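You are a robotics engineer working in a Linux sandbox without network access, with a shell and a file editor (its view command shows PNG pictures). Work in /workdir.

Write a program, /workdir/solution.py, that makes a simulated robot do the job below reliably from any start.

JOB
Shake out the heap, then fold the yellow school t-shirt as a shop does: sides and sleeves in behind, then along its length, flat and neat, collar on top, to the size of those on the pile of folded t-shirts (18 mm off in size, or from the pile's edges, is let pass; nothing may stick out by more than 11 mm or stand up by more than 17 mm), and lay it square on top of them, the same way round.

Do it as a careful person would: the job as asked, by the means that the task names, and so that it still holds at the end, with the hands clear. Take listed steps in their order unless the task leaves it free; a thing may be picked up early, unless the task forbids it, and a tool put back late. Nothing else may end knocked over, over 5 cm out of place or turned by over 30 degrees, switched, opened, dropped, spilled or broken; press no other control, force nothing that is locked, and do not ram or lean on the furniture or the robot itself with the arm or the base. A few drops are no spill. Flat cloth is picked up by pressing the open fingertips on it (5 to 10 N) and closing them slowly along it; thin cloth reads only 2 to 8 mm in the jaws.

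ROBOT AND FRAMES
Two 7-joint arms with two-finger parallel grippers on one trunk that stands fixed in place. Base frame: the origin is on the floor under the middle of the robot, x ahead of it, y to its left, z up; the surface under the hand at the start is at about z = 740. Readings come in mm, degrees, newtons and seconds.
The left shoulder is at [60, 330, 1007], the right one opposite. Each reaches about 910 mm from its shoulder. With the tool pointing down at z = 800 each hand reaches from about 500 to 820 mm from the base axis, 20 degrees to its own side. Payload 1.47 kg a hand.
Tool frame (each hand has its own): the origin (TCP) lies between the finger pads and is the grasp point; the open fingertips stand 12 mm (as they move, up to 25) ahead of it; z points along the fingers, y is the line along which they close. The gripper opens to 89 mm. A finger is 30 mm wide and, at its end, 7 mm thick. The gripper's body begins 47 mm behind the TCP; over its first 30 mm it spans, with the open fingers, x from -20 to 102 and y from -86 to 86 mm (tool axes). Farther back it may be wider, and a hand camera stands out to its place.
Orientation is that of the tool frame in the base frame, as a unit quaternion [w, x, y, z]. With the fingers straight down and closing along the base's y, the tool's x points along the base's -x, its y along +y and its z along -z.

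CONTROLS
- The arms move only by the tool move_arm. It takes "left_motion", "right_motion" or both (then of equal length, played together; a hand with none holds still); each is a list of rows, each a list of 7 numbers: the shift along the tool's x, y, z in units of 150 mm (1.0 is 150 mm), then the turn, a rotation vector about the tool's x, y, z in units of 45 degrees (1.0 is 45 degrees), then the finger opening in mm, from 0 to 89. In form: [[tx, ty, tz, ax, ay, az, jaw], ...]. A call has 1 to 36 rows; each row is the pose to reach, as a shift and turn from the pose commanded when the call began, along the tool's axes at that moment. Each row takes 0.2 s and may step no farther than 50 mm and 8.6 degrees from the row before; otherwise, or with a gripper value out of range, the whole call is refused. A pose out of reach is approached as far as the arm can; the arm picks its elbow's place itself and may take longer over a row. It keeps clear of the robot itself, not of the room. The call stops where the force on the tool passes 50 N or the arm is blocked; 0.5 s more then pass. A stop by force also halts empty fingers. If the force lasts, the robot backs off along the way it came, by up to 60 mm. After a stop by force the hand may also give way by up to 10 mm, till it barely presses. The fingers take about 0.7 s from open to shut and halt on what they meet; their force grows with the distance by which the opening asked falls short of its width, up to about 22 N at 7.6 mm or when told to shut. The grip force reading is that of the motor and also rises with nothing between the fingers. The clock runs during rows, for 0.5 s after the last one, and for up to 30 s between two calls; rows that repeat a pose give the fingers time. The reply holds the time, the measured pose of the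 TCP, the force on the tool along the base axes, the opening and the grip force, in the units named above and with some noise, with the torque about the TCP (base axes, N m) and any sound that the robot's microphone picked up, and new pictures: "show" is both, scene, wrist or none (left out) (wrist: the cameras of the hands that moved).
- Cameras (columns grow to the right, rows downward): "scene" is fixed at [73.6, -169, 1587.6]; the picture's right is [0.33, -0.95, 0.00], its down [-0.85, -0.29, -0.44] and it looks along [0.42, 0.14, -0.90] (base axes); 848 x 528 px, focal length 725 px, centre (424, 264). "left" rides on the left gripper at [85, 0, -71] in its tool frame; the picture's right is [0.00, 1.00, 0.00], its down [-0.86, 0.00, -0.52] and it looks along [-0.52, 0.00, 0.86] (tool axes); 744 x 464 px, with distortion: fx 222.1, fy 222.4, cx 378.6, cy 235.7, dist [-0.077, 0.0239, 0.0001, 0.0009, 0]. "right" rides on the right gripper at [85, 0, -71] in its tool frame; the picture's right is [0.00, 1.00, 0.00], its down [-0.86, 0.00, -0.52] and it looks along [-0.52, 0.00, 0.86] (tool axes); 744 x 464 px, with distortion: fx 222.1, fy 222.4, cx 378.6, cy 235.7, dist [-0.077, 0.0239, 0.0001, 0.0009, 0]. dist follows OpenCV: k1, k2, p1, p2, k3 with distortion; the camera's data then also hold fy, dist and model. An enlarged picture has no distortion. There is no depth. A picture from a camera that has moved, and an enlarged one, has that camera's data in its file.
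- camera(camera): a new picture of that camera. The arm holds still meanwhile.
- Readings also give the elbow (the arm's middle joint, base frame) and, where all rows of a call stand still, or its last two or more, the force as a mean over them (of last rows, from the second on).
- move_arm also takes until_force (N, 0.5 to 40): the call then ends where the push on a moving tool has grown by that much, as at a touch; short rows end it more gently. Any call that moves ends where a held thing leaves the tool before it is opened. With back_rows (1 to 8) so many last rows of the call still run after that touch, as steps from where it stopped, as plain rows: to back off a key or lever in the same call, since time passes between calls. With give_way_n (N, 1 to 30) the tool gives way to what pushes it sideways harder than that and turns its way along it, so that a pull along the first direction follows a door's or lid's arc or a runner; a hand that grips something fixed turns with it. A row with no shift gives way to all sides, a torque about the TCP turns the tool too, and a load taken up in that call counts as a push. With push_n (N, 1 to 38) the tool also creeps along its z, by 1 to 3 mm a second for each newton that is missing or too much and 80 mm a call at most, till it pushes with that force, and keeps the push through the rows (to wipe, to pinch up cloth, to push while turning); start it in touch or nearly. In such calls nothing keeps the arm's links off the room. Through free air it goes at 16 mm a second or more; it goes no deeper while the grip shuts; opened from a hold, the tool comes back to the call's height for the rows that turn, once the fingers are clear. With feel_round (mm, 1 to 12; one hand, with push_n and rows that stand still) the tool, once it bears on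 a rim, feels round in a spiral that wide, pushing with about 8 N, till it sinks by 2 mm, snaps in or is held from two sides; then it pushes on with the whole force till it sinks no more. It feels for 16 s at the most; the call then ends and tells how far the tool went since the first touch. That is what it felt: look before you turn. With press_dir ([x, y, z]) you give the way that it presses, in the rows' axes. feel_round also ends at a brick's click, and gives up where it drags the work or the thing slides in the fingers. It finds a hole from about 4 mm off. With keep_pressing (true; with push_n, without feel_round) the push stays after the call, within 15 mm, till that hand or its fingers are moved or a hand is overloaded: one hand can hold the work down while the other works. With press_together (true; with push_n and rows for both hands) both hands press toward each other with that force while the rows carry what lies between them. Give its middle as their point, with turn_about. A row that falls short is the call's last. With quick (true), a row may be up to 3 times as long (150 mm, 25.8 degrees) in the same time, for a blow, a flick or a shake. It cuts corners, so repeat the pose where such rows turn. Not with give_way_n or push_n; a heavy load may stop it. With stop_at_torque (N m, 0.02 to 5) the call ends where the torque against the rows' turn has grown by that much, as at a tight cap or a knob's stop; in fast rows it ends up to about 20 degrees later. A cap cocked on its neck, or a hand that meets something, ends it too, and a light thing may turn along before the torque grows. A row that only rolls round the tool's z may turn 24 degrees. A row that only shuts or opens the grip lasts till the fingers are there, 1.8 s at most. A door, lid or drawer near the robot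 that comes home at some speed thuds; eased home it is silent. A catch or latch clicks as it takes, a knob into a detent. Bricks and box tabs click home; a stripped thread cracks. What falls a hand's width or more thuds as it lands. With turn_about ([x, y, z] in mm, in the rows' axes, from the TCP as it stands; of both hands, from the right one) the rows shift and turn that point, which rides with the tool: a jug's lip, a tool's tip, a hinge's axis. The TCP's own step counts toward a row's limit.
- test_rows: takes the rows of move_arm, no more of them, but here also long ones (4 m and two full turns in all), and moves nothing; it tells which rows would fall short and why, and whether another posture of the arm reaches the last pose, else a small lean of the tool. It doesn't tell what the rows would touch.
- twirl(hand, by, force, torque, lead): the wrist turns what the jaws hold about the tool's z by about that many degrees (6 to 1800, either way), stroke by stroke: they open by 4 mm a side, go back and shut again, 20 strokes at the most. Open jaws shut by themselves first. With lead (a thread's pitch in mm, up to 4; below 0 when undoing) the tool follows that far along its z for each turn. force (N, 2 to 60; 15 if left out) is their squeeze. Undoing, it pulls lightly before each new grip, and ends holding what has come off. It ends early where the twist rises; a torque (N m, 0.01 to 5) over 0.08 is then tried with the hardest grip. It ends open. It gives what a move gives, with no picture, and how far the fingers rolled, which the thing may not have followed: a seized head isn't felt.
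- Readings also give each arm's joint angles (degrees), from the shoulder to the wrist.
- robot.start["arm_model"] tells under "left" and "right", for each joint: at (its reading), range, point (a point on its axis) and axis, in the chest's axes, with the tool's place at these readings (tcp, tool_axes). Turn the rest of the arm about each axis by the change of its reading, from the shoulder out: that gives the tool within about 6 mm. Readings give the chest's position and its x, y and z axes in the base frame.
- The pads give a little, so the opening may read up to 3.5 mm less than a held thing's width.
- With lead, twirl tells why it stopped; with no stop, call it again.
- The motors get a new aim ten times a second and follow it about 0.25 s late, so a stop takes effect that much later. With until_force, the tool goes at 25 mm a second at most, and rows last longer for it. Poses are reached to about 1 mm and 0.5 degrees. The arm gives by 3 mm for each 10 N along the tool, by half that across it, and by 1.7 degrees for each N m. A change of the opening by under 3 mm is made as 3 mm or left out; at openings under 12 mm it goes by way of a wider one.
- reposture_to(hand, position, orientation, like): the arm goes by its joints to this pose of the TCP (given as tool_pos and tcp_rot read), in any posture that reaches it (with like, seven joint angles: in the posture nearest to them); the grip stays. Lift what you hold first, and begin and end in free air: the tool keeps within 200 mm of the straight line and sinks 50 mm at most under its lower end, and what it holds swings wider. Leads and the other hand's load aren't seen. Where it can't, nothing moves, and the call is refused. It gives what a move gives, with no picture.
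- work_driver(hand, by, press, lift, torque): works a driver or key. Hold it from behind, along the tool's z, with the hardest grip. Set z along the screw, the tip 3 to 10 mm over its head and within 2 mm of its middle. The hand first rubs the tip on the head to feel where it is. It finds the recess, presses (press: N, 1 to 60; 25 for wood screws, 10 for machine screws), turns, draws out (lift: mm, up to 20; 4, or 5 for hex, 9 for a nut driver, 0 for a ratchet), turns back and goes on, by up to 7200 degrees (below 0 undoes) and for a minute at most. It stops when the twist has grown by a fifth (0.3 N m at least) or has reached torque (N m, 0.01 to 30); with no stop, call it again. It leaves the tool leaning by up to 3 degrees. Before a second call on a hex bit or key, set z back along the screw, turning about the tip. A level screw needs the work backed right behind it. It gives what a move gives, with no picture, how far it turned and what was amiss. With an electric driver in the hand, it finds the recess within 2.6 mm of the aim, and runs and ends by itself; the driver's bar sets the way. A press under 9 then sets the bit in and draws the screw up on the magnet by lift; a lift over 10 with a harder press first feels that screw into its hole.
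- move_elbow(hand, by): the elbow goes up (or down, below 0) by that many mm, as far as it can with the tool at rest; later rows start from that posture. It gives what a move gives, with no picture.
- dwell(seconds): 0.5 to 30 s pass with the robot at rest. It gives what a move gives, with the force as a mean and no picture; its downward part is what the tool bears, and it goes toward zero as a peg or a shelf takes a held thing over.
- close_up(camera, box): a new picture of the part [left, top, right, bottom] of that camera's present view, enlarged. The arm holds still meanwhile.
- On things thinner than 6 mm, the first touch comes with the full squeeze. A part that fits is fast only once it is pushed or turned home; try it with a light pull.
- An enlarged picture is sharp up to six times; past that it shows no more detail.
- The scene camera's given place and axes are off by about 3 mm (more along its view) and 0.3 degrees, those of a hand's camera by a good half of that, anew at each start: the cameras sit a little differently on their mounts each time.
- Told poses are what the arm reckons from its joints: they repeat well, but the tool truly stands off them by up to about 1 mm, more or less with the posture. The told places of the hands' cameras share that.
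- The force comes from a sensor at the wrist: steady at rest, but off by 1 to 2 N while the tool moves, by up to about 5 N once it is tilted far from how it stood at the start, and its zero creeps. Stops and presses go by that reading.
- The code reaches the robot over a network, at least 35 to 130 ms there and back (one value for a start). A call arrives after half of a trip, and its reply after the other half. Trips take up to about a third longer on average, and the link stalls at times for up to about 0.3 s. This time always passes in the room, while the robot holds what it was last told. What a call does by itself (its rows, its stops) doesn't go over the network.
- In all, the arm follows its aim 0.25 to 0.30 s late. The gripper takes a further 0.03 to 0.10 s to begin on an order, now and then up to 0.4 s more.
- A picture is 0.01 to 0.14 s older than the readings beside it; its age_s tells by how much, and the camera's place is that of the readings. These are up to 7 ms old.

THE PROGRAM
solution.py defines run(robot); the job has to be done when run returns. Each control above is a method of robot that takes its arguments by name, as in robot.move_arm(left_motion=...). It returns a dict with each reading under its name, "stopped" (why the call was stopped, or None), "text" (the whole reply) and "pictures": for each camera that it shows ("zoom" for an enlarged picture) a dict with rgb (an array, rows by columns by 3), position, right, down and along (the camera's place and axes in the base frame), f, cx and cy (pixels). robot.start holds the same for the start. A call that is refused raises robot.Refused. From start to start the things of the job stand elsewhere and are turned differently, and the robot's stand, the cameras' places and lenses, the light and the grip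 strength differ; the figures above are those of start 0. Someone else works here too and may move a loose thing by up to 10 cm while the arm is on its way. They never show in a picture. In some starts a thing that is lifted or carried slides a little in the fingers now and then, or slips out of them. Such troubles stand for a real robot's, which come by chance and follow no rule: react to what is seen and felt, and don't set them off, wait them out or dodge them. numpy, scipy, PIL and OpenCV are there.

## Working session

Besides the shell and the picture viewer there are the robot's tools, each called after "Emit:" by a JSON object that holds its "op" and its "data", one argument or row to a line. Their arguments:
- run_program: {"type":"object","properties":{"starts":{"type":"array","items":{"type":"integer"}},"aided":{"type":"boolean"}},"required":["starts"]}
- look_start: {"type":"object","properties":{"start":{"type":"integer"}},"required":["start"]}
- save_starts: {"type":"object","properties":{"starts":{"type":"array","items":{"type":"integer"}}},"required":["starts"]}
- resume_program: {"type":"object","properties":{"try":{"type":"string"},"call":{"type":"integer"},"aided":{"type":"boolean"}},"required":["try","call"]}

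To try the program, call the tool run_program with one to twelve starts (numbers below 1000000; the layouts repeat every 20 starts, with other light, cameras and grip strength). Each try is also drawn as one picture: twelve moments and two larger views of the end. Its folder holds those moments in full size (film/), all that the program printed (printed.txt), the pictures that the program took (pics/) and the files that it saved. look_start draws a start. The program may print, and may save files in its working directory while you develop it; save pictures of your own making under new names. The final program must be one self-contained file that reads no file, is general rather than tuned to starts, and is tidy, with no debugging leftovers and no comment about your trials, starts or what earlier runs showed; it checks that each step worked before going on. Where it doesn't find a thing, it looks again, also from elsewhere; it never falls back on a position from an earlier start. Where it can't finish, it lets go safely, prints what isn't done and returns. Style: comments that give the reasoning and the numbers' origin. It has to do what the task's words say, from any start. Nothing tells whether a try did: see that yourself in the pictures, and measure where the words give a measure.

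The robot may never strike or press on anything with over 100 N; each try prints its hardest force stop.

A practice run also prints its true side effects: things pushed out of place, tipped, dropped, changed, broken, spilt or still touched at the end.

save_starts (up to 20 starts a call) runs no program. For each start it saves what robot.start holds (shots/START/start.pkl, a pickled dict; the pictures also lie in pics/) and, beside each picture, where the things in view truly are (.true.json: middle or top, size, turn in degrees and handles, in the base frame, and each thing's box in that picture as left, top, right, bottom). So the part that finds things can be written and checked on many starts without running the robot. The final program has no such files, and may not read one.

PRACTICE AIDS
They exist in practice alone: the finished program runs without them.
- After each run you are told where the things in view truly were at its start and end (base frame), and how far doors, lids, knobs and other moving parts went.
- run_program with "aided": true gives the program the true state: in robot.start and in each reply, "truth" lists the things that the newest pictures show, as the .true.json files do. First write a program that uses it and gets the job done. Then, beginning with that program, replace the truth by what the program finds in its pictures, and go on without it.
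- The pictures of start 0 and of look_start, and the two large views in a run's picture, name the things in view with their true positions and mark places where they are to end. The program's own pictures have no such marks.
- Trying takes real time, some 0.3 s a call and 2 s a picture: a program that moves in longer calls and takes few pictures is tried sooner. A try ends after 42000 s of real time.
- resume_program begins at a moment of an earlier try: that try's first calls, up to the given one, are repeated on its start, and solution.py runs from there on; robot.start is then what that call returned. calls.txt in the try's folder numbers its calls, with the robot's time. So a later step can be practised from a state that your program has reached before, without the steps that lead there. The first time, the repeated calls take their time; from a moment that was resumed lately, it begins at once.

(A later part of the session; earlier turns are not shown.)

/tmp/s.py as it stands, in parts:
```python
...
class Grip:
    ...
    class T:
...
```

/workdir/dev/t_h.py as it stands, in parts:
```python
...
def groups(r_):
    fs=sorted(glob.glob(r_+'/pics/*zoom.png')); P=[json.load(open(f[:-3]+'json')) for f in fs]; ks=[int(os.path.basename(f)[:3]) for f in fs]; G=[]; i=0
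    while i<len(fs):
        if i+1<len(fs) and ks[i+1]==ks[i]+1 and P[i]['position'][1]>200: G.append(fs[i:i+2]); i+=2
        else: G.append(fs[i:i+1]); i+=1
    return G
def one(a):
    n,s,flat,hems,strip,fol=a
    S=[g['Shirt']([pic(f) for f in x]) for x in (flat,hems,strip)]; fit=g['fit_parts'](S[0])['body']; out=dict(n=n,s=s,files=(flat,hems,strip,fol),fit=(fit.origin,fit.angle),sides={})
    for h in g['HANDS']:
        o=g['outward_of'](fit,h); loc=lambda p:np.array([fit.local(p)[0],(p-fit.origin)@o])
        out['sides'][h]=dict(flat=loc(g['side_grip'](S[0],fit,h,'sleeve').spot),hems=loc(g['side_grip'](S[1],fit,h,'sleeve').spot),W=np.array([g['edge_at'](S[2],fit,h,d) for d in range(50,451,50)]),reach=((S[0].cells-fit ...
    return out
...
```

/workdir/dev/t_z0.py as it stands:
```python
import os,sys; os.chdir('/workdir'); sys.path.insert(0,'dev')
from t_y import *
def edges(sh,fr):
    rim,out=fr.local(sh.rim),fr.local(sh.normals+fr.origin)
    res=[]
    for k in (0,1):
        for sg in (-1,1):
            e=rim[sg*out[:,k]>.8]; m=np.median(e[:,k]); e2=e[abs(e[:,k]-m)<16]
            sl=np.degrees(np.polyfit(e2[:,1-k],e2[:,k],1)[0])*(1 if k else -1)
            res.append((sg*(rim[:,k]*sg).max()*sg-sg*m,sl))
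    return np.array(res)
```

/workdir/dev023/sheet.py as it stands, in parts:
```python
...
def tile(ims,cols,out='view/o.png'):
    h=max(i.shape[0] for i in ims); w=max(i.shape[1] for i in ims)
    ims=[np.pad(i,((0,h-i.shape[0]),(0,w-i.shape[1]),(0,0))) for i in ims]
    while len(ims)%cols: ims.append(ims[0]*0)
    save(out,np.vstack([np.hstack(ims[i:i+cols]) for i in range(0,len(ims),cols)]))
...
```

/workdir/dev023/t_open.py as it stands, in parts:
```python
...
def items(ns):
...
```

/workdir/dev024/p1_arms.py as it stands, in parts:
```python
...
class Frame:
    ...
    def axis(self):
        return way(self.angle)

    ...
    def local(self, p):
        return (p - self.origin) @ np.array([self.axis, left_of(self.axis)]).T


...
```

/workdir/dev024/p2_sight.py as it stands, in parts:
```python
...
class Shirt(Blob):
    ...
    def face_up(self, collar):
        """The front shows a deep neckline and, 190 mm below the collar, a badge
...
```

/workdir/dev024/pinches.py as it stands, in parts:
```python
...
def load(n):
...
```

```bash
cd /workdir; cat > dev/t_j.py <<'E'
import os,sys; os.chdir('/workdir'); sys.path.insert(0,'dev')
from t_h import *
S=pickle.load(open('dev/groups.pkl','rb'))
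def reach(x):
    sh=g['Shirt']([pic(f) for f in x]); fit=g['fit_parts'](sh)['body']; a=fit.local(sh.cells)[:,1]
    return '%s%s(%d,%d|%.2f)'%('U' if sh.face_up(fit) else 'D','+' if fit.axis[0]>0 else '-',a.max(),-a.min(),fit.shown)
def seq(s):
    r_,G,A=s; return r_[-12:],' '.join(reach(x) if len(x)==2 and a>150000 else '%s%d'%('PS'[len(x)==1],a/1000) for x,a in zip(G,A) if len(x)==2)
if __name__=='__main__':
    for r in Pool(2).map(seq,S): print(*r)
    J=[]
    for r_,G,A in S:
        for i in range(3,len(G)):
            if len(G[i])==1 and 45000<A[i]<58000 and 85000<A[i-1]<108000:
                if len(G[i-1])==2 and len(G[i-2])==2 and 128000<A[i-2]<150000: J.append((int(r_[-12:-9]),r_[-3:],G[i-3],G[i-2],G[i-1],G[i]))
                elif len(G[i-1])==1 and len(G[i-3])==2: J.append((int(r_[-12:-9]),r_[-3:],G[i-4],G[i-3],G[i-2]+G[i-1],G[i]))
    R=Pool(2).map(one,J); pickle.dump(R,open('dev/sides.pkl','wb'))
    for r in R:
        for h,d in r['sides'].items(): print(r['n'],r['s'],h[0],'dir %2d'%round(np.cos(np.radians(r['fit'][1]))),'flat',d['flat'].round(),'reach %.0f'%d['reach'],'hems',d['hems'].round(),'reach %.0f'%d['reach2'],'W',d['W'].round().astype(int))
E
time python dev/t_j.py
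```

```text
024_start124 P28 P106 U-(211,238|0.42) P96 D-(225,200|0.39) U+(257,182|0.97) D-(262,179|0.72) U+(207,238|1.00) D-(180,203|0.63) P122 D-(276,266|1.00) P141 P95
024_start125 P26 P133 D-(255,243|0.95) P140 P95 P18 P48 P60 P111 D-(241,251|1.00) P135 P88
024_start126 P27 P75 P91 U-(216,253|1.00) D+(258,267|1.00) P136 P92
024_start127 P28 P135 D-(186,259|0.97) U+(264,217|1.00) D-(217,253|0.93) U+(236,222|1.00) D-(274,197|1.00) P136
024_start128 P26 P118 P109 U-(252,235|0.58) D+(214,248|1.00) P134 P95
024_start129 P27 P103 P113 U-(259,252|1.00) D+(213,265|1.00) P135 P90
024_start130 P26 P133 D-(176,252|0.83) U+(262,198|1.00) D-(262,261|1.00) P139 P95
024_start131 P26 P133 D-(200,238|0.93) D-(197,240|0.93) U+(264,227|1.00) D-(272,265|1.00) P140 P94
024_start132 P26 P134 D-(260,204|0.58) U+(264,267|1.00) D-(202,269|1.00) P138 P90
024_start133 P27 P102 U-(192,245|0.31) P90 P140 P122 U-(276,265|1.00) D+(216,269|1.00) P136 P94
024_start135 P27 P98 P145 P109 P120 U-(255,256|0.41) U-(268,258|0.83) D+(242,255|1.00) P137 P95
024_start136 P27 P133 D-(194,247|0.92) U+(212,211|1.00) D-(271,209|1.00) P139 P91
023_start100 P28 P73 P101 P102 P146 U+(232,198|0.34) U+(246,217|0.58) D-(244,261|0.95) P141 P100
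023_start101 P26 P132 D-(177,259|0.90) U+(207,206|1.00) D-(256,208|0.97) P139 P95
023_start102 P28 P117 D-(262,269|1.00) P146 P99
023_start103 P27 P111 U-(213,210|0.46) P77 P118 U-(268,172|0.75) P114 U-(263,266|1.00) D+(261,272|1.00) P144 P97
023_start108 P26 P125 D-(251,254|0.78) U+(260,236|1.00) D-(256,243|1.00) P142 P99 P43 P39 P114 U-(235,252|0.73) D+(241,195|1.00) P131 P96 P48 P49 D-(180,205|0.78) D-(213,216|1.00) P131 P87
023_start113 P26 P59 P58 P141 D-(265,234|0.97) P99 P16 P24 P0 P0 P0 P0
023_start114 P27 P111 U-(230,237|0.41) P77 U-(191,192|0.93) U-(201,213|0.58) D+(263,219|1.00) P138 P101 P13 P23 P115 U-(273,264|1.00) D+(261,270|1.00) P144 P100
023_start115 P29 P110 U-(222,235|0.36) D+(247,261|0.92) P140 P96 P11 P28 P116 U-(273,260|1.00) D+(264,266|1.00) P145
023_start116 P27 P134 D-(231,257|1.00) D-(214,209|0.90) P134 P100 P0 P21 P83 P130 U-(261,242|1.00) D+(263,235|1.00) P141 P102 P51 P92 P112 U-(263,242|1.00) D+(267,262|1.00) P142 P100
023_start117 P28 P74 P145 U-(219,267|0.97) D+(263,222|1.00) P137 P98
023_start118 P27 P102 U-(241,212|0.40) P87 P78 P139 U+(206,264|1.00) D-(268,203|1.00) P141 P98
023_start119 P25 P131 D-(240,257|1.00) P141 P99
24 124 l dir -1 flat [151. 220.] reach 266 hems [170. 218.] reach 249 W [ 95  98 101 104 105 106 105 106 103]
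24 124 r dir -1 flat [142. 232.] reach 276 hems [164. 232.] reach 265 W [ 97 100  99 100 103 104 105 102  99]
24 125 l dir -1 flat [165. 207.] reach 244 hems [175. 209.] reach 240 W [ 90  95  98 103 104 105 107 106 100]
24 125 r dir -1 flat [150. 203.] reach 255 hems [175. 207.] reach 252 W [ 94 101  98  95 102 101 100 101 102]
24 125 l dir -1 flat [119. 205.] reach 252 hems [135. 211.] reach 249 W [ 95  97  94  94  94  95 100 103 100]
24 125 r dir -1 flat [151. 205.] reach 242 hems [177. 202.] reach 242 W [104  99  94  89  93  95  96  96  95]
24 126 l dir  1 flat [151. 214.] reach 259 hems [172. 212.] reach 249 W [ 95  97  97  95  98  98  98 100  99]
24 126 r dir  1 flat [161. 222.] reach 267 hems [185. 210.] reach 245 W [ 91  95  95 101 102 102 100  98  93]
24 127 l dir -1 flat [156. 161.] reach 198 hems [135. 155.] reach 190 W [ 69  84  94 103 113 110 110 107 107]
24 127 r dir -1 flat [158. 229.] reach 274 hems [182. 219.] reach 256 W [101 100 102 105 107 108 108 109 107]
24 128 l dir  1 flat [142. 175.] reach 215 hems [147. 175.] reach 209 W [ 82  89  90  95  98 102 105 108 107]
24 128 r dir  1 flat [159. 215.] reach 248 hems [175. 209.] reach 240 W [ 90  99 102 105 108 108 108 107 103]
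24 129 l dir  1 flat [142. 174.] reach 214 hems [147. 174.] reach 209 W [ 82  87  89  90  95  98  97 102 103]
24 129 r dir  1 flat [160. 223.] reach 265 hems [173. 213.] reach 248 W [ 90  99  98  98 100 102 101 100  93]
24 130 l dir -1 flat [158. 218.] reach 261 hems [181. 217.] reach 250 W [91 96 97 97 97 97 96 99 96]
24 130 r dir -1 flat [158. 218.] reach 263 hems [177. 211.] reach 250 W [ 98  99 100 103 106 107 108 107 102]
24 131 l dir -1 flat [160. 222.] reach 265 hems [180. 216.] reach 247 W [ 90  94  97 100 101 101 100 100  97]
24 131 r dir -1 flat [156. 224.] reach 273 hems [178. 216.] reach 255 W [ 94  99  97  98 101 103 104 105 105]
24 132 l dir -1 flat [157. 226.] reach 269 hems [174. 216.] reach 253 W [ 82  85  89  93  95  97  95  98 100]
24 132 r dir -1 flat [156. 168.] reach 203 hems [146. 160.] reach 199 W [ 72  81  89  97 105 107 110 110 104]
24 133 l dir  1 flat [161. 182.] reach 217 hems [176. 179.] reach 216 W [109 105  97  95  96  96  97  97  96]
24 133 r dir  1 flat [149. 222.] reach 270 hems [170. 213.] reach 253 W [ 91  94  98 100 101 101 103 101  98]
24 135 l dir  1 flat [162. 212.] reach 243 hems [182. 214.] reach 249 W [ 97  99  99  99 101 102 100 100  94]
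24 135 r dir  1 flat [162. 210.] reach 255 hems [178. 206.] reach 241 W [ 91  99 103 103 104 106 104 100  96]
24 136 l dir -1 flat [156. 173.] reach 209 hems [145. 169.] reach 207 W [ 75  85  90  98 100 103 108 109 104]
24 136 r dir -1 flat [154. 225.] reach 272 hems [176. 218.] reach 258 W [ 87  88  93  94  97  98  99 100 100]
23 100 l dir -1 flat [159. 217.] reach 262 hems [177. 217.] reach 252 W [102 100 104 106 108 108 110 106 102]
23 100 r dir -1 flat [172. 201.] reach 244 hems [177. 201.] reach 244 W [106 102  98 108 106 106 108 108 102]
23 101 l dir -1 flat [155. 171.] reach 208 hems [152. 170.] reach 207 W [ 81  86  88  91  97 100 105 108 103]
23 101 r dir -1 flat [152. 209.] reach 257 hems [169. 209.] reach 248 W [ 95 101 102 101 105 106 107 108 108]
23 102 l dir -1 flat [139. 227.] reach 269 hems [157. 225.] reach 264 W [ 98  99  99 100 101 105 108 109 108]
23 102 r dir -1 flat [151. 221.] reach 263 hems [171. 219.] reach 254 W [105 107 104 105 111 113 113 113 108]
23 103 l dir  1 flat [165. 216.] reach 262 hems [187. 212.] reach 253 W [ 98 100 101  99 105 104 106 108 107]
23 103 r dir  1 flat [155. 226.] reach 272 hems [166. 218.] reach 255 W [ 92  98 101 101 101 100  98 101  97]
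23 108 l dir -1 flat [161. 203.] reach 243 hems [166. 205.] reach 238 W [101 109 112 112 114 112 115 111 111]
23 108 r dir -1 flat [160. 217.] reach 257 hems [176. 213.] reach 248 W [ 95  95  94  96  98 104 107 107 107]
23 108 l dir  1 flat [151. 199.] reach 242 hems [178. 200.] reach 244 W [116 112 106 104 106 104 102 100  97]
23 108 r dir  1 flat [145. 164.] reach 195 hems [127. 153.] reach 187 W [ 73  85  97 103 109 113 113 110 104]
23 108 l dir -1 flat [155. 188.] reach 217 hems [161. 170.] reach 199 W [ 85  91  93  95  96  96  98 100  99]
23 108 r dir -1 flat [155. 180.] reach 213 hems [159. 164.] reach 201 W [ 83  83  87  93  98  98  98 100 101]
23 114 l dir  1 flat [161. 216.] reach 263 hems [184. 214.] reach 251 W [101 103 101 102 104 104 107 107 108]
23 114 r dir  1 flat [155. 184.] reach 219 hems [167. 182.] reach 223 W [122 117 109 114 114 114 111 107 103]
23 114 l dir  1 flat [161. 217.] reach 262 hems [183. 219.] reach 254 W [101 104 102 105 109 107 106 108 107]
23 114 r dir  1 flat [154. 221.] reach 270 hems [171. 219.] reach 252 W [ 97 100 104 105 107 109 112 112 108]
23 115 l dir  1 flat [167. 204.] reach 248 hems [182. 208.] reach 246 W [103 107 108 111 114 113 112 109 107]
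23 115 r dir  1 flat [146. 215.] reach 262 hems [160. 212.] reach 256 W [101 102 101 100 100 101  98  99  92]
23 115 l dir  1 flat [164. 222.] reach 264 hems [190. 222.] reach 257 W [108 107 104 101 106 105 102 106 107]
23 115 r dir  1 flat [158. 221.] reach 266 hems [171. 220.] reach 257 W [ 99 100 105 108 111 108 107 106  99]
23 116 l dir -1 flat [177. 180.] reach 209 hems [182. 184.] reach 213 W [ 97 103 106 109 112 112 111 108 104]
23 116 r dir -1 flat [147. 175.] reach 215 hems [147. 175.] reach 211 W [ 90  97 101 103 108 109 109 109 106]
23 116 l dir  1 flat [153. 220.] reach 264 hems [175. 222.] reach 255 W [ 99 101 103 103 109 112 110 105 105]
23 116 r dir  1 flat [150. 207.] reach 236 hems [169. 202.] reach 231 W [106 109 111 114 115 115 115 114 110]
23 116 l dir  1 flat [155. 225.] reach 267 hems [175. 220.] reach 255 W [ 99 101 101 101 102 100 100 104 103]
23 116 r dir  1 flat [159. 219.] reach 263 hems [176. 210.] reach 242 W [101 107 110 112 114 116 116 113 108]
23 117 l dir  1 flat [155. 216.] reach 264 hems [177. 214.] reach 255 W [102 104 101 101 103 102 102 102  97]
23 117 r dir  1 flat [148. 182.] reach 222 hems [150. 174.] reach 213 W [ 92  98 105 109 112 112 110 106 101]
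23 118 l dir -1 flat [153. 173.] reach 203 hems [151. 169.] reach 202 W [ 85  89  96 101 105 110 111 109 104]
23 118 r dir -1 flat [162. 223.] reach 269 hems [182. 215.] reach 256 W [ 99 103 102 102 107 108 108 111 114]
23 119 l dir -1 flat [160. 226.] reach 257 hems [180. 220.] reach 251 W [ 92  95  99  99 100 104 106 107 101]
23 119 r dir -1 flat [159. 196.] reach 241 hems [163. 198.] reach 241 W [ 96 105 109 113 116 116 114 109 105]
real	0m29.455s
user	0m54.071s
sys	0m3.573s
```

```bash
cd /workdir; grep -n "creases\|fold_sides(" dev023/p3_moves.py dev023/p4_job.py; cat > dev/t_k.py <<'E'
import pickle,numpy as np
np.set_printoptions(precision=2,suppress=True,linewidth=170)
R=pickle.load(open('/workdir/dev/sides.pkl','rb'))
X=[];Y=[];N=[]
for r in R:
    for h,d in r['sides'].items():
        f,p=d['flat'],d['hems']; o=p[1]
        X.append([1,r['n']==23,(p[0]-f[0]-20),(p[0]-f[0]-20)*(215-o)/50,(o-215)/10,(p[0]-170)/10,(f[1]-p[1]-4),np.cos(np.radians(r['fit'][1]))]); Y.append(d['W']); N.append((r['n'],r['s'],h))
X=np.array(X,float);Y=np.array(Y)
names='one run23 shift shift*tuck out/10 down/10 outdrop dir'.split()
def reg(y,cols,label):
    A=X[:,cols]; c=np.linalg.lstsq(A,y,rcond=None)[0]; r=y-A@c; s=r.std()*np.sqrt(len(y)/(len(y)-len(cols))); se=s*np.sqrt(np.diag(np.linalg.inv(A.T@A)))
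    print('%-10s'%label,' '.join('%s %.2f(%.2f)'%(names[k],a,b) for k,a,b in zip(cols,c,se)),'| sd %.1f -> %.1f'%(y.std(),s))
for cols in ([0,1,2,3,4,5,6,7],[0,1,2,3,4]):
    for k,d in enumerate(range(50,451,50)): reg(Y[:,k],cols,'W%d'%d)
    reg(Y[:,0]-Y[:,4],cols,'50-250'); reg(Y[:,1]-Y[:,7],cols,'100-400'); reg(Y[:,0]-Y[:,8],cols,'50-450')
    print()
E
python dev/t_k.py
```

```text
dev023/p3_moves.py:431:def fold_sides(arms, shirt, fit, width):
dev023/p3_moves.py:436:    creases = {"hem": width / 2 - 5, "sleeve": width / 2 - 12}
dev023/p3_moves.py:439:             for hand in HANDS for part, crease in creases.items()}
dev023/p3_moves.py:441:        crease = creases[part]
dev023/p4_job.py:81:            shirt, strip = fold_sides(arms, shirt, fit, pile.outline[1])
W50        one 93.01(1.24) run23 6.77(1.52) shift 0.41(0.20) shift*tuck 0.37(0.19) out/10 -1.73(0.74) down/10 0.96(0.88) outdrop -0.50(0.16) dir 0.83(0.75) | sd 9.8 -> 5.6
W100       one 96.51(1.07) run23 5.02(1.31) shift 0.09(0.17) shift*tuck 0.28(0.16) out/10 -0.64(0.64) down/10 0.92(0.76) outdrop -0.45(0.13) dir 1.29(0.65) | sd 7.5 -> 4.8
W150       one 97.07(0.96) run23 4.74(1.18) shift -0.19(0.15) shift*tuck 0.10(0.15) out/10 0.78(0.58) down/10 1.09(0.68) outdrop -0.26(0.12) dir 1.29(0.59) | sd 5.8 -> 4.3
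W200       one 97.98(1.09) run23 3.98(1.34) shift -0.55(0.17) shift*tuck 0.15(0.17) out/10 1.14(0.65) down/10 1.69(0.77) outdrop -0.16(0.14) dir 1.13(0.66) | sd 5.9 -> 4.9
W250       one 100.08(1.10) run23 4.60(1.34) shift -0.31(0.18) shift*tuck -0.20(0.17) out/10 1.15(0.66) down/10 1.87(0.78) outdrop -0.25(0.14) dir 0.88(0.66) | sd 5.9 -> 4.9
W300       one 101.29(1.06) run23 4.39(1.30) shift -0.29(0.17) shift*tuck -0.18(0.16) out/10 1.15(0.63) down/10 1.38(0.75) outdrop -0.21(0.13) dir 0.55(0.64) | sd 5.6 -> 4.7
W350       one 101.51(1.03) run23 4.48(1.27) shift -0.31(0.17) shift*tuck -0.13(0.16) out/10 1.15(0.62) down/10 0.77(0.73) outdrop -0.22(0.13) dir -0.11(0.63) | sd 5.5 -> 4.6
W400       one 102.10(0.84) run23 4.20(1.03) shift -0.17(0.13) shift*tuck -0.14(0.13) out/10 0.96(0.51) down/10 0.26(0.60) outdrop -0.15(0.11) dir -0.49(0.51) | sd 4.5 -> 3.8
W450       one 99.69(0.97) run23 4.37(1.19) shift 0.09(0.16) shift*tuck -0.27(0.15) out/10 0.57(0.59) down/10 0.21(0.69) outdrop -0.16(0.12) dir -1.12(0.59) | sd 4.8 -> 4.4
50-250     one -7.07(1.22) run23 2.17(1.50) shift 0.73(0.20) shift*tuck 0.56(0.19) out/10 -2.89(0.73) down/10 -0.90(0.87) outdrop -0.25(0.15) dir -0.05(0.74) | sd 9.8 -> 5.5
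100-400    one -5.60(1.14) run23 0.82(1.39) shift 0.26(0.18) shift*tuck 0.42(0.17) out/10 -1.60(0.68) down/10 0.66(0.81) outdrop -0.30(0.14) dir 1.77(0.69) | sd 8.0 -> 5.1
50-450     one -6.68(1.58) run23 2.40(1.94) shift 0.32(0.25) shift*tuck 0.64(0.24) out/10 -2.30(0.95) down/10 0.76(1.12) outdrop -0.34(0.20) dir 1.95(0.96) | sd 10.8 -> 7.1

W50        one 93.51(1.26) run23 7.55(1.59) shift 0.41(0.20) shift*tuck 0.51(0.20) out/10 -1.62(0.79) | sd 9.8 -> 6.0
W100       one 96.89(1.12) run23 5.92(1.41) shift 0.12(0.17) shift*tuck 0.41(0.17) out/10 -0.61(0.70) | sd 7.5 -> 5.3
W150       one 97.43(0.98) run23 5.59(1.24) shift -0.11(0.15) shift*tuck 0.19(0.15) out/10 0.74(0.61) | sd 5.8 -> 4.6
W200       one 98.56(1.08) run23 4.85(1.36) shift -0.40(0.17) shift*tuck 0.23(0.17) out/10 1.09(0.68) | sd 5.9 -> 5.1
W250       one 100.82(1.10) run23 5.47(1.39) shift -0.19(0.17) shift*tuck -0.09(0.17) out/10 1.17(0.69) | sd 5.9 -> 5.2
W300       one 101.87(1.03) run23 5.02(1.29) shift -0.20(0.16) shift*tuck -0.09(0.16) out/10 1.19(0.64) | sd 5.6 -> 4.9
W350       one 101.96(0.99) run23 4.74(1.24) shift -0.31(0.15) shift*tuck -0.05(0.15) out/10 1.28(0.62) | sd 5.5 -> 4.7
W400       one 102.37(0.79) run23 4.17(1.00) shift -0.20(0.12) shift*tuck -0.09(0.12) out/10 1.09(0.50) | sd 4.5 -> 3.8
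W450       one 100.04(0.94) run23 4.12(1.19) shift 0.02(0.15) shift*tuck -0.22(0.15) out/10 0.78(0.59) | sd 4.8 -> 4.5
50-250     one -7.31(1.17) run23 2.08(1.47) shift 0.60(0.18) shift*tuck 0.60(0.18) out/10 -2.79(0.73) | sd 9.8 -> 5.5
100-400    one -5.48(1.15) run23 1.75(1.45) shift 0.32(0.18) shift*tuck 0.51(0.18) out/10 -1.70(0.72) | sd 8.0 -> 5.5
50-450     one -6.53(1.55) run23 3.43(1.96) shift 0.39(0.24) shift*tuck 0.73(0.24) out/10 -2.40(0.97) | sd 10.8 -> 7.4
```

```bash
cd /workdir; ls runs/024_start129; head -c 600 runs/024_start129/calls.txt; echo; sed -n 72,104p runs/024_start129/calls.txt | cut -c1-200; cat runs/024_start129/printed.txt; grep -h "BOUNCE\|EMPTY" runs/021_start*/log.txt | awk '{$1="";print}' | sort | uniq -c; grep -h -B3 -A6 "BOUNCE length" runs/021_start*/log.txt | cut -c1-220 | head -80
```

```text
calls.txt
film
film.png
pics
printed.txt
solution.py
1 5.2 s reposture_to
2 10.6 s reposture_to
3 11.9 s move_arm
4 12.0 s close_up
5 14.2 s move_arm
6 14.3 s close_up
7 14.3 s close_up
8 17.1 s move_arm
9 19.1 s move_arm
10 25.9 s move_arm
11 26.0 s close_up
12 27.8 s move_arm
13 30.3 s move_arm
14 32.0 s move_arm
15 35.2 s move_arm
16 39.8 s move_arm
17 41.3 s move_arm
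18 42.1 s reposture_to
19 42.9 s reposture_to
20 42.9 s close_up
21 43.0 s close_up
22 45.8 s move_arm
23 47.8 s move_arm
24 55.4 s move_arm
25 55.4 s close_up
26 57.1 s move_arm
27 59.1 s move_arm
28 61.5 s move_arm
29 64.9 s move_arm
30 69.5 s move_arm
31 71.0 s move_arm
32 72
72 154.8 s move_arm
73 156.5 s move_arm
74 158.2 s move_arm
75 159.5 s move_arm
76 161.3 s move_arm
77 163.9 s move_arm
78 167.3 s move_arm
79 168.5 s reposture_to
80 169.4 s reposture_to
81 169.5 s close_up
82 171.3 s move_arm
83 171.4 s close_up
84 173.3 s reposture_to
85 174.7 s move_arm
86 177.1 s move_arm
87 183.1 s move_arm
88 191.2 s move_arm
89 198.7 s move_arm
90 198.8 s close_up
91 200.4 s move_arm
92 200.5 s close_up
On the pile of 246 by 216 mm: 256 by 221, off its edges by 12, sticks out by 10, stands up by 9.
Done: the shirt lies folded on the pile.
     11  hem
      5  hemfold
      1  length ['left']
      3  length ['right']
      1  sleevefold
      4  tow ['right']
```

```bash
cd /workdir; cat dev/p1_arms.py
```

```text
"""Shake out a heaped t-shirt, fold it as a shop does and lay it on the pile.

1. Open it: hang it from a corner, take the opposite corner too and lay it
   down; then take it by the shoulders, and last by the hem, till it lies flat
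   on its face.
2. Fold the sides and sleeves onto its back, then the collar end over the hem.
3. Tow the bundle onto the pile by a corner. Hung from one hand it would
   pleat, and only the right arm reaches the pile. Pat it flat there.

Every step is checked in the hand cameras and done again if it went wrong.
Lengths are in mm, angles in degrees and places in the base frame.
"""
import contextlib
import itertools

import cv2
import numpy as np
from scipy.spatial import cKDTree
from scipy.spatial.transform import Rotation
#D<
import json, os, time, traceback
_log = open('log.txt', 'a') if os.path.exists('printed.txt') else None
START = int(os.getcwd().split('start')[-1].split('_')[0]) if 'start' in os.getcwd() else int(os.environ.get('ST', 0))
def log(*a):
    s = ' '.join(str(np.round(x, 1).tolist()) if isinstance(x, (np.ndarray, float, np.floating)) else str(x) for x in a)
    if _log: _log.write(s + '\n'); _log.flush()
    else: print(s)
TAG = ['']
def tag(t): TAG[0] = t
def keep(arms, hand, reply):
    p = reply['pictures']['zoom']; name = f'z_{arms.n:03d}_{TAG[0]}_{hand}'
    if _log:
        cv2.imwrite(name + '.png', p['rgb'][..., ::-1]); json.dump({k: np.asarray(x).tolist() for k, x in p.items() if k != 'rgb'}, open(name + '.json', 'w'))
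    for t in reply.get('truth') or []:
        if 'yellow' in t['name'] and arms.noted != arms.clock:
            log('SNAP', TAG[0], 'n', arms.n, 'own', t['own_corners'], 'neck', t['neck'], 'open', t['lies_open'], 'top', t['top_z'], 'mid', t['centre'], 'corners', t['corners']); arms.noted = arms.clock
        if 'blue' in t['name'] and (t['centre'], t['yaw']) != arms.blue:
            arms.blue = t['centre'], t['yaw']; log('BLUE', t['centre'], t['yaw'] + 90)
def peek(arms, hand, t, box=(250, 130, 510, 330)):
    tag(t); arms.zoom(hand, box)
#D>

HANDS = ("left", "right")
SIDE = {"left": 1, "right": -1}
SHOULDER = {hand: np.array([60., 330. * SIDE[hand], 1007.]) for hand in HANDS}
TABLE = 740.
TABLE_LOW, TABLE_HIGH = np.array([200., -780.]), np.array([900., 420.])
# The shirt is worked on along this line: within reach of both hands, and with
# its 540 mm span clear of the pile and of the table's left edge.
WORK_Y = 40.
# With these yaws the hand cameras stand outward, so that they cannot meet.
OUTWARD = {hand: 270. * SIDE[hand] for hand in HANDS}
FINGERS_DOWN = np.diag([-1., 1., -1.])
QUICK = 140.  # mm a row; quick rows may be 150 long, plain ones 50
ONE_LAYER = 1.2  # shut jaws read 2 mm or more on cloth, and about 0 on nothing


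class Setback(Exception):
    """A step did not work out."""


# ------------------------------------------------------------------ geometry

def norm(v):
    return np.linalg.norm(v, axis=-1)


def unit(v):
    return np.asarray(v, float) / max(norm(v), 1e-9)


def heading(v):
    return float(np.degrees(np.arctan2(v[1], v[0])))


def way(angle):
    return np.array([np.cos(np.radians(angle)), np.sin(np.radians(angle))])


def left_of(v):
    return np.array([-v[1], v[0]])


def wrap(angle):
    return (angle + 180) % 360 - 180


class Frame:
    """A place and a heading on the table."""

    def __init__(self, origin, angle):
        self.origin, self.angle = np.array(origin, float), float(angle)

    @property
    def axis(self):
        return way(self.angle)

    def turned(self, v):
        return np.asarray(v, float) @ np.array([self.axis, left_of(self.axis)])

    def place(self, p):
        return self.turned(p) + self.origin

    def local(self, p):
        return (p - self.origin) @ np.array([self.axis, left_of(self.axis)]).T


# ------------------------------------------------------------------ the arms
# A pose is [x, y, z, yaw, lean toward x, lean toward y, jaw opening]. The yaw
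# is not wrapped, so it also tells how far the wrist is wound up.

def orientation(yaw, lean):
    tilt = Rotation.from_rotvec([lean[1], -lean[0], 0], degrees=True)
    turn = Rotation.from_euler("z", yaw, degrees=True)
    return (tilt * turn).as_matrix() @ FINGERS_DOWN


def tip_length(jaw):
    """How far the fingertips stand ahead of the TCP: they swing on 55 mm
    links, from 12 mm wide open to 25 mm nearly shut."""
    return np.sqrt(55. ** 2 - (jaw / 2 - 8.9) ** 2) - 29.7


def wrist_from_shoulder(hand, tcp, tool_z):
    """By the arm model the wrist is 247 mm behind the TCP and 76 mm aside."""
    v = tcp - 247 * tool_z - SHOULDER[hand]
    return v - 76 * unit(v - (v @ tool_z) * tool_z)


def lean_to_reach(hand, tcp, lean=(0, 0), limit=628):
    """Add the least outward lean that brings the wrist into reach (649 at most)."""
    out = unit((tcp - SHOULDER[hand])[:2])
    for extra in range(91):
        total = np.add(lean, extra * out)
        if norm(wrist_from_shoulder(hand, tcp, orientation(0, total)[:, 2])) <= limit:
            break
    return total


def pose(hand, xy, z, yaw, jaw, lean=(0, 0)):
    tcp = np.array([*xy, z], float)
    return np.array([*tcp, yaw, *lean_to_reach(hand, tcp, lean), jaw])


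def tips_at(hand, xy, height, yaw, jaw, lean=(0, 0)):
    """The pose that has the fingertips' middle at xy, so high over the table."""
    tips, total = np.array([*xy, TABLE + height]), lean
    for _ in range(3):
        tcp = tips - orientation(yaw, total)[:, 2] * tip_length(jaw)
        total = lean_to_reach(hand, tcp, lean, limit=640)
    # A leaning finger, 30 mm wide, touches down with a corner first.
    tcp[2] += 15 * np.sin(np.radians(abs(total @ way(yaw))))
    return np.array([*tcp, yaw, *total, jaw])


def view_pose(hand, x=480., y=None):
    """From here the hand's camera sees the work area, and the hand is aside."""
    y = WORK_Y + 270 * SIDE[hand] if y is None else y
    return pose(hand, (x, y), 1120, OUTWARD[hand], 89, (0, -12 * SIDE[hand]))


def winding(hand, xy, yaw):
    """The last joint's angle, near enough; its range is 175 to either side."""
    return SIDE[hand] * (yaw - heading(xy - SHOULDER[hand][:2])) - 180


def hull(hand, q):
    """Balls (centres, radii) that cover fingers, gripper, camera and arm."""
    turn, jaw = orientation(q[3], q[4:6]), q[6] / 2
    tool = np.array([[0, jaw, -3, 22], [0, -jaw, -3, 22], [0, jaw + 18, -60, 30],
                     [0, -jaw - 18, -60, 30], [0, 0, -100, 55], [0, 0, -160, 48],
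                     [0, 0, -230, 55], [88, 0, -75, 30], [55, 0, -115, 24]], float)
    wrist = wrist_from_shoulder(hand, q[:3], turn[:, 2])
    span, along = np.clip(norm(wrist), 100, 648), unit(wrist)
    # Upper arm 298, forearm 351, elbow up.
    foot = (298 ** 2 - 351 ** 2 + span ** 2) / (2 * span)
    up = unit(np.array([0, 0, 1.]) - along[2] * along)
    elbow = foot * along + np.sqrt(max(298 ** 2 - foot ** 2, 0)) * up
    arm = SHOULDER[hand] + np.vstack([np.linspace(wrist, elbow, 6),
                                      np.linspace(elbow, [0, 0, 0], 5)[1:],
                                      [[0, 0, -90], [0, 0, -180]]])
    return (np.vstack([q[:3] + tool[:, :3] @ turn.T, arm]),
            np.r_[tool[:, 3], np.full(len(arm), 66.)])


def clearance(left, right):
    (a, a_radii), (b, b_radii) = hull("left", left), hull("right", right)
    return (norm(a[:, None] - b) - a_radii[:, None] - b_radii).min()


def leg(poses=None, step=48., rows=1):
    """A straight move of the given hands, at so many mm a row at most."""
    return poses or {}, step, rows


class Arms:
    """Turns legs between absolute poses into the robot's relative rows."""

    def __init__(self, robot):
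        self.robot, self.reply = robot, robot.start
        self.aim = {hand: view_pose(hand) for hand in HANDS}
        self.exact = False  # whether self.aim is just what the robot aims at
        self.n = 0; self.noted = self.blue = None  #D

    @property
    def clock(self):
        return self.reply["clock"]

    def position(self, hand):
        return np.array(self.reply[hand + "_tool_pos"], float)

    def rotation(self, hand):
        w, x, y, z = self.reply[hand + "_tcp_rot"]
        return Rotation.from_quat([x, y, z, w]).as_matrix()

    def holds(self, hand):
        return self.aim[hand][6] < 1 and self.reply[hand + "_opening"] > ONE_LAYER

    def check_hold(self, hands):
        if not all(self.holds(hand) for hand in hands):
            raise Setback("the cloth is not in the fingers")

    def at(self, hand, xy=None, z=None, yaw=None, jaw=None):
        """The hand's present pose, but for what is given."""
        q = self.aim[hand]
        return pose(hand, q[:2] if xy is None else xy, q[2] if z is None else z,
                    q[3] if yaw is None else yaw, q[6] if jaw is None else jaw)

    def reposture(self, hands=HANDS):
        """Go to the aims by the joints, elbows up. That keeps the shoulders off
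        their limits and makes the aims exact again after a stopped call."""
        for hand in hands:
            q = self.aim[hand]
            x, y, z, w = Rotation.from_matrix(orientation(q[3], q[4:6])).as_quat()
            swing = -SIDE[hand] * heading(q[:2] - SHOULDER[hand][:2])
            try:
                self.reply = self.robot.reposture_to(
                    hand=hand, position=q[:3].tolist(), orientation=np.r_[w, x, y, z].tolist(),
                    like=[swing, 10, 0, 90, 0, 80, float(winding(hand, q[:2], q[3]))])
            except self.robot.Refused as refusal:
                log('REFUSED', refusal)  #D
                self.aim_at_readings(hand)
                raise Setback(f"a move was refused: {refusal}") from refusal
            self.n += 1; log(f'  #{self.n} reposture t', self.clock)  #D
        self.exact = True

    def aim_at_readings(self, hand):
        turn, q = self.rotation(hand), self.aim[hand]
        lean = unit(turn[:2, 2]) * np.degrees(np.arccos(np.clip(-turn[2, 2], -1, 1)))
        yaw = heading((FINGERS_DOWN @ orientation(0, lean).T @ turn @ FINGERS_DOWN)[:, 0])
        # The last joint's reading tells which of the equal yaws it is.
        near = (SIDE[hand] * (180 + self.reply[hand + "_joint angles"][6])
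                + heading(self.position(hand) - SHOULDER[hand]))
        self.aim[hand] = np.array([*self.position(hand), near + wrap(yaw - near), *lean, q[6]])
        self.exact = False

    def rows(self, legs):
        """The poses of both hands, row by row."""
        rows = [np.array([self.aim[hand] for hand in HANDS])]
        for poses, step, least in legs:
            begin = rows[-1]
            end = np.array([poses.get(hand, q) for hand, q in zip(HANDS, begin)])
            turn = 8. if step < 50 else 22.  # of the 8.6 or 25.8 allowed
            count = max(least, norm((end - begin)[:, :3]).max() / step,
                        norm((end - begin)[:, 3:6]).max() / turn)
            rows += list(np.linspace(begin, end, int(np.ceil(count - 1e-6)) + 1)[1:])
        return np.array(rows[1:])

    def gap(self, legs):
        return min(clearance(*row) for row in self.rows(legs))

    def go(self, *legs, until_force=None):
        gap = self.gap(legs)
        if gap < min(5, clearance(*self.aim.values()) - 1):
            raise Setback("the arms would meet")
        rows = self.rows(legs)
        hands = [hand for hand in HANDS if any(hand in poses for poses, _, _ in legs)]
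        for first in range(0, len(rows), 36):
            paths = {hand: rows[first:first + 36, HANDS.index(hand)] for hand in hands}
            t0, c0 = time.time(), self.clock  #D
            self.play(paths, until_force)
            self.n += 1; log(f"  #{self.n} rows {len(rows)} t {self.clock} dt {self.clock - c0:.1f} real {time.time() - t0:.0f} gap {gap:.0f}", self.reply['stopped'] or '', *[l for l in self.reply['text'].split('\n') if any(w in l for w in ('reach', 'sound', 'slip', 'short', 'left the'))])  #D
            for h in hands: log('     ', h, self.aim[h], 'off', self.position(h) - self.aim[h][:3], 'open', self.reply[h + '_opening'], 'F', np.array(self.reply[h + '_contact_force']))  #D
            # The arm gives by 3 mm for 10 N, so 12 mm off is no ordinary press.
            astray = any(norm(self.position(h) - self.aim[h][:3]) > 12 for h in hands)
            if astray or self.reply["stopped"] or "out of reach" in self.reply["text"]:
                for hand in hands:
                    self.aim_at_readings(hand)
                if not until_force and (astray or self.reply["stopped"]):
                    raise Setback("a move was cut short")
                if self.reply["stopped"]:
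                    return

    def play(self, paths, until_force):
        call = {"until_force": until_force} if until_force else {}
        for hand, path in paths.items():
            path = np.vstack([self.aim[hand], path])
            turns = np.array([orientation(q[3], q[4:6]) for q in path])
            shift = (path[:, :3] - path[0, :3]) @ turns[0]
            turn = Rotation.from_matrix(turns[0].T @ turns)
            if (norm(np.diff(shift, axis=0)).max() > 49.5
                    or np.degrees((turn[:-1].inv() * turn[1:]).magnitude()).max() > 8.5):
                call["quick"] = True
            call[hand + "_motion"] = np.c_[shift / 150, turn.as_rotvec(degrees=True) / 45,
                                           path[:, 6].clip(0, 89)][1:].tolist()
        try:
            self.reply = self.robot.move_arm(**call)
        except self.robot.Refused as refusal:
            raise Setback(f"a move was refused: {refusal}") from refusal
        self.aim.update({hand: path[-1].copy() for hand, path in paths.items()})

    def zoom(self, hand, box):
        reply = self.robot.close_up(camera=hand, box=[int(edge) for edge in box])
        self.n += 1; keep(self, hand, reply)  #D
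        return reply["pictures"]["zoom"]

    def zoom_on(self, hand, xy, z, radius):
        """A picture of a disc; the camera's nominal data do for framing it."""
        turn = self.rotation(hand)
        camera = dict(position=self.position(hand) + turn @ [85, 0, -71], right=turn[:, 1],
                      down=turn @ [-.856, 0, -.517], along=turn @ [-.517, 0, .856],
                      f=222., cx=378., cy=236.)
        u, v = project(camera, [[*(xy + radius * way(a)), z] for a in range(0, 360, 30)])
        # Below row 268 the fingers come into view.
        return self.zoom(hand, [u.min().clip(0, 680), v.min().clip(0, 200),
                                u.max().clip(60, 744), v.max().clip(60, 268)])
```

```bash
cd /workdir; sed -n 60,79p runs/024_start129/calls.txt; for f in runs/021_start*/log.txt; do if grep -q "EMPTY length" $f; then echo $f; grep -A32 "PINCH length" $f | grep -v "^  #.*reposture" | cut -c1-190 | sed -n 1,22p; fi; done
```

```text
60 130.8 s move_arm
61 133.6 s move_arm
62 135.6 s move_arm
63 139.0 s move_arm
64 141.3 s move_arm
65 143.4 s move_arm
66 146.5 s move_arm
67 146.6 s close_up
68 146.7 s close_up
69 148.6 s move_arm
70 151.5 s move_arm
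71 153.2 s move_arm
72 154.8 s move_arm
73 156.5 s move_arm
74 158.2 s move_arm
75 159.5 s move_arm
76 161.3 s move_arm
77 163.9 s move_arm
78 167.3 s move_arm
79 168.5 s reposture_to
runs/021_start87/log.txt
PINCH length [('left', [698.0, 129.0], 270, [-5.0, -1.0]), ('right', [700.0, -35.0], -270, [1.0, 4.0])]
  #53 rows 5 t 108.7 dt 3.4 real 74 gap 65 
      left [721.5, 129.6, 771.9, 270.4, -5.1, -0.9, 42.0] off [0.1, -0.3, 0.4] open 41.5 F [0.2, 0.2, -0.1]
      right [720.9, -36.3, 770.6, -269.6, 1.1, 4.0, 42.0] off [0.3, -0.3, -0.3] open 42.0 F [0.0, 0.2, 1.1]
PRESS length [-0.1, 1.1]
  #54 rows 7 t 111.7 dt 3.0 real 223 gap 59 
      left [701.4, 129.2, 770.9, 270.4, -8.0, -0.1, 0.0] off [0.6, -0.3, 0.2] open 2.9 F [0.0, 0.3, 0.1]
      right [701.5, -35.8, 771.3, -269.6, -3.5, 2.0, 0.0] off [-0.3, 0.3, 0.0] open 0.0 F [0.0, 0.1, 0.1]
HELD length [2.9, 0.0]
EMPTY length ['right']
  #55 rows 5 t 113.4 dt 1.7 real 91 gap 61 
      right [715.3, -36.2, 770.3, -269.6, -0.7, 3.2, 42.0] off [-0.1, 0.2, -0.1] open 41.5 F [-0.2, 0.0, 0.1]
PRESS length [0.1]
  #56 rows 7 t 115.6 dt 2.2 real 167 gap 58 
      right [695.9, -35.7, 770.8, -269.6, -4.4, 1.6, 0.0] off [0.0, 0.2, -0.1] open 1.2 F [0.0, 0.0, 0.6]
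HELD length [1.2]
EMPTY length ['right']
  #57 rows 5 t 117.2 dt 1.6 real 115 gap 60 
      right [709.7, -36.1, 770.2, -269.6, -1.6, 2.8, 42.0] off [-0.6, -0.2, -0.1] open 42.5 F [0.5, 0.6, -0.1]
PRESS length [-0.1]
  #58 rows 7 t 119.5 dt 2.3 real 176 gap 58 
      right [690.3, -35.6, 770.4, -269.6, -5.3, 1.2, 0.0] off [0.4, -0.1, 0.6] open 6.0 F [1.0, 0.6, 1.4]
runs/021_start90/log.txt
PINCH length [('left', [682.0, 126.0], 272, [-8.0, -0.0]), ('right', [686.0, -29.0], -268, [-2.0, 3.0])]
  #74 rows 5 t 149.2 dt 3.1 real 65 gap 52 
      left [706.3, 127.0, 772.8, 271.9, -8.0, -0.3, 42.0] off [-0.1, 0.0, 0.1] open 41.6 F [0.1, -0.4, 0.0]
      right [707.8, -29.2, 770.7, -268.1, -0.7, 3.1, 42.0] off [0.7, 0.0, 1.4] open 42.4 F [0.1, 0.2, 0.2]
PRESS length [0.0, 0.2]
  #75 rows 7 t 152.2 dt 3.0 real 150 gap 48 
      left [685.4, 126.3, 770.9, 271.9, -8.0, -0.3, 0.0] off [-0.1, -0.2, 0.0] open 2.3 F [0.2, -0.6, 0.6]
      right [688.4, -29.2, 771.1, -268.1, -5.3, 1.0, 0.0] off [0.7, 0.0, -0.2] open 0.0 F [0.1, 0.1, -0.1]
HELD length [2.3, 0.0]
EMPTY length ['right']
  #76 rows 5 t 153.8 dt 1.6 real 72 gap 50 
      right [702.2, -29.2, 770.9, -268.1, -2.6, 2.3, 42.0] off [0.1, 0.0, 0.3] open 41.6 F [0.1, 0.2, -0.3]
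PRESS length [-0.3]
  #77 rows 7 t 156.0 dt 2.2 real 117 gap 47 
      right [682.8, -29.2, 770.7, -268.1, -6.2, 0.6, 0.0] off [-0.1, -0.1, 0.3] open 3.1 F [0.3, 0.4, 0.6]
HELD length [3.1]
  #78 rows 8 t 158.2 dt 2.2 real 114 gap 45 
      left [257.0, 112.0, 785.6, 271.9, 0.0, 0.0, 0.0] off [0.2, 0.1, 0.7] open 2.3 F [1.1, -0.3, 1.0]
      right [263.1, -42.9, 785.6, -268.1, 0.0, 0.0, 0.0] off [0.3, 0.1, 0.5] open 3.1 F [0.3, -0.1, 0.4]
SNAP length n 79 own [[237.0, 6.0, 756.0], [243.0, 88.0, 752.0], [362.0, 7.0, 754.0], [370.0, 63.0, 745.0]] neck [270.0, 33.0, 765.0] open 0.3 top 789.0 mid [355.0, 44.0, 753.0] corners [[44
  #81 rows 9 t 161.3 dt 3.1 real 103 gap 45 
      left [480.0, 450.0, 1120.0, 270.0, 0.0, -12.0, 89.0] off [0.3, 0.0, -0.1] open 88.9 F [-0.1, -0.5, -0.1]
runs/021_start93/log.txt
PINCH length [('left', [694.0, 85.0], 270, [-3.0, -2.0]), ('right', [676.0, -53.0], -270, [-5.0, 1.0])]
  #93 rows 6 t 198.7 dt 3.4 real 49 gap 35 
      left [716.4, 85.3, 771.4, 269.6, -3.3, -1.7, 42.0] off [0.2, 0.3, 0.7] open 42.0 F [-0.1, 0.2, -0.1]
      right [699.2, -53.7, 772.1, -270.4, -5.2, 1.2, 42.0] off [-0.1, 0.6, 0.5] open 41.5 F [-0.3, -0.1, -0.1]
PRESS length [-0.1, -0.1]
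  #94 rows 7 t 200.9 dt 2.2 real 81 gap 29 
      left [697.4, 84.7, 770.9, 269.6, -7.1, -0.3, 0.0] off [0.2, 0.2, -0.2] open 0.0 F [-0.1, -0.1, 0.3]
      right [679.4, -53.1, 770.9, -270.4, -8.0, 0.1, 0.0] off [0.1, 0.5, 0.0] open 2.4 F [0.1, 0.1, -0.2]
HELD length [0.0, 2.4]
EMPTY length ['left']
  #95 rows 5 t 202.5 dt 1.6 real 42 gap 32 
      left [711.2, 85.1, 771.6, 269.6, -5.2, -1.0, 42.0] off [0.1, 0.3, 0.2] open 41.5 F [-0.2, 0.1, 0.1]
PRESS length [0.1]
  #96 rows 7 t 205.5 dt 3.0 real 85 gap 28 
      left [691.4, 84.8, 770.5, 269.6, -8.0, 0.1, 0.0] off [-0.1, -0.2, 0.4] open 3.6 F [0.1, 0.3, 1.2]
HELD length [3.6]
  #97 rows 8 t 207.8 dt 2.3 real 54 gap 28 
      left [243.9, 87.6, 785.6, 269.6, 0.0, 0.0, 0.0] off [0.4, 0.0, 0.1] open 2.4 F [0.4, 0.2, 0.6]
      right [260.2, -50.4, 785.6, -270.4, 0.0, 0.0, 0.0] off [-0.6, 0.1, 1.1] open 2.4 F [-0.1, -0.1, -0.2]
SNAP length n 98 own [[240.0, -12.0, 754.0], [240.0, 65.0, 752.0], [409.0, 49.0, 757.0], [407.0, 29.0, 755.0]] neck [249.0, 36.0, 770.0] open 0.3 top 786.0 mid [357.0, 32.0, 755.0] corners [
  #100 rows 9 t 211.4 dt 3.6 real 37 gap 29 
      left [480.0, 450.0, 1120.0, 270.0, 0.0, -12.0, 89.0] off [0.2, -1.2, -0.1] open 88.8 F [-0.2, 0.2, -0.1]
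```

```bash
cd /workdir; cat >> dev/t_k.py <<'E'
print('prediction')
cols=list(range(8)); C=np.linalg.lstsq(X,Y,rcond=None)[0]
for slant in (.08,.10,.11,.13):
    X2=X.copy(); o=X[:,4]*10+215; sh=slant*2*(o-98.5); X2[:,1]=0; X2[:,2]=sh-20; X2[:,3]=(sh-20)*(215-o)/50; X2[:,6]=-4
    Z=Y+(X2-X)@C+3*np.array([1.1,.85,.7,.5,.4,.25,.15,0,0])-2*np.array([0,0,0,.25,.5,.65,.8,1,1]); t=o<190
    print(slant,'tucked',Z[t].mean(0).round(),'open',Z[~t].mean(0).round(),'sd',Z.std(0).round(1),'50-450 range',(Z[:,0]-Z[:,8]).min().round(),(Z[:,0]-Z[:,8]).max().round(),'100-400',(Z[:,1]-Z[:,7]).min().round(),(Z[:,1]-Z[:,7]).max().round())
m=X[:,1]==0; print('as was',Y[m].mean(0).round(),Y[m].std(0).round(1),(Y[m,0]-Y[m,8]).min().round(),(Y[m,0]-Y[m,8]).max().round())
slant=.1; X2=X.copy(); sh=slant*2*(o-98.5); X2[:,1]=0; X2[:,2]=sh-20; X2[:,3]=(sh-20)*(215-o)/50; X2[:,6]=-4
Z=Y+(X2-X)@C+3*np.array([1.1,.85,.7,.5,.4,.25,.15,0,0])-2*np.array([0,0,0,.25,.5,.65,.8,1,1])
for n,z,oo,x in sorted(zip(N,Z,o,X),key=lambda a:a[1][0]-a[1][8]): 
    if abs(z[0]-z[8])>8: print(n,round(oo),'down',round(x[5]*10+170),'dir',round(x[7]),z.round())
E
python dev/t_k.py | sed -n '/prediction/,$p'
```

```text
prediction
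0.08 tucked [98. 98. 95. 94. 96. 97. 98. 99. 97.] open [ 98. 101. 101. 101. 103. 103. 102. 101.  98.] sd [5.4 4.9 5.1 5.8 5.6 5.1 4.7 3.7 4.3] 50-450 range -14.0 24.0 100-400 -10.0 15.0
0.1 tucked [100.  99.  95.  93.  95.  96.  97.  98.  97.] open [100. 102. 100.  99. 101. 101. 101. 100.  99.] sd [5.4 4.9 5.  5.5 5.6 5.1 4.6 3.7 4.3] 50-450 range -11.0 26.0 100-400 -9.0 17.0
0.11 tucked [101. 100.  94.  93.  94.  96.  96.  97.  96.] open [101. 102. 100.  97. 100. 101. 100. 100.  99.] sd [5.4 4.9 4.9 5.4 5.6 5.1 4.6 3.7 4.4] 50-450 range -10.0 27.0 100-400 -8.0 18.0
0.13 tucked [103. 101.  94.  91.  93.  94.  95.  96.  96.] open [103. 102.  99.  95.  99.  99.  98.  99.  99.] sd [5.5 4.9 4.8 5.3 5.6 5.1 4.6 3.7 4.5] 50-450 range -8.0 30.0 100-400 -6.0 20.0
as was [ 90.  95.  96.  98. 101. 102. 102. 103. 100.] [8.9 6.2 4.2 4.4 4.8 4.3 4.5 4.  4.2] -38.0 12.0
(24, '128', 'left') 175 down 147 dir 1 [ 92.  95.  91.  92.  94.  97. 100. 103. 103.]
(23, '117', 'left') 214 down 177 dir 1 [100. 102.  99.  97.  98.  97.  96.  95.  91.]
(24, '135', 'left') 214 down 182 dir 1 [101. 101. 100.  97.  99. 100.  97.  97.  92.]
(24, '129', 'right') 213 down 173 dir 1 [103. 107. 100.  95.  99. 101.  99.  97.  93.]
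(24, '125', 'right') 202 down 177 dir -1 [106. 102.  97.  93.  96.  97.  97.  96.  93.]
(23, '100', 'right') 201 down 177 dir -1 [111. 103.  93.  97.  96.  96.  97.  99.  96.]
(23, '115', 'right') 212 down 160 dir 1 [103. 102.  97.  93.  94.  94.  91.  91.  86.]
(23, '108', 'left') 200 down 178 dir 1 [108. 108. 104. 104. 104. 101.  98.  95.  90.]
(24, '133', 'left') 179 down 176 dir 1 [114. 109. 100.  96.  96.  95.  96.  96.  94.]
(23, '114', 'right') 182 down 167 dir 1 [122. 117. 106. 109. 108. 107. 104. 100.  96.]
```

```bash
cd /workdir; cat > dev/t_l.py <<'E'
import os,sys; os.chdir('/workdir'); sys.path.insert(0,'dev')
from t_h import *
R=pickle.load(open('dev/sides.pkl','rb')); ims=[]
rows=[]
for r in R:
    for h,d in r['sides'].items():
        if d['hems'][1]<=201: rows.append((d['W'][0]-d['W'][4],r,h,d))
rows.sort(key=lambda a:a[0])
pick=[rows[i] for i in eval(sys.argv[1])]; print(len(rows),[(r['s'],h[0],round(k)) for k,r,h,d in rows])
for stage in range(3):
  for k,r,h,d in pick:
    fit=g['Frame'](*r['fit']); out=g['outward_of'](fit,h)
    ij=np.moveaxis(np.indices((330,300)),0,-1)-[10,20]; P=fit.origin+ij[...,:1]*fit.axis+ij[...,1:]*out
    p=pic(r['files'][stage][0 if h=='left' else 1]); im=np.ascontiguousarray(g['sample'](p,p['rgb'],744,P).astype('u1'))
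    im=np.clip((im.astype(float)-60)*1.5+40,0,255).astype('u1')
    if stage<2: q=d[('flat','hems')[stage]]; cv2.circle(im,(int(q[1]+20),int(q[0]+10)),4,(255,0,0),-1)
    cv2.line(im,(120,0),(120,330),(255,0,0),1); cv2.putText(im,f"{r['s']}{h[0]} {k:.0f}",(190,14),0,.5,(255,255,255)); ims.append(im)
tile(ims,len(pick))
E
python dev/t_l.py "[0,2,8,-4,-2,-1]"
```

```text
17 [('127', 'l', -44), ('108', 'r', -36), ('132', 'r', -33), ('136', 'l', -24), ('118', 'l', -21), ('117', 'r', -19), ('119', 'r', -19), ('116', 'r', -19), ('101', 'l', -17), ('128', 'l', -17), ('116', 'l', -15), ('108', 'r', -15), ('129', 'l', -13), ('108', 'l', -11), ('114', 'r', 7), ('108', 'l', 9), ('133', 'l', 13)]
```

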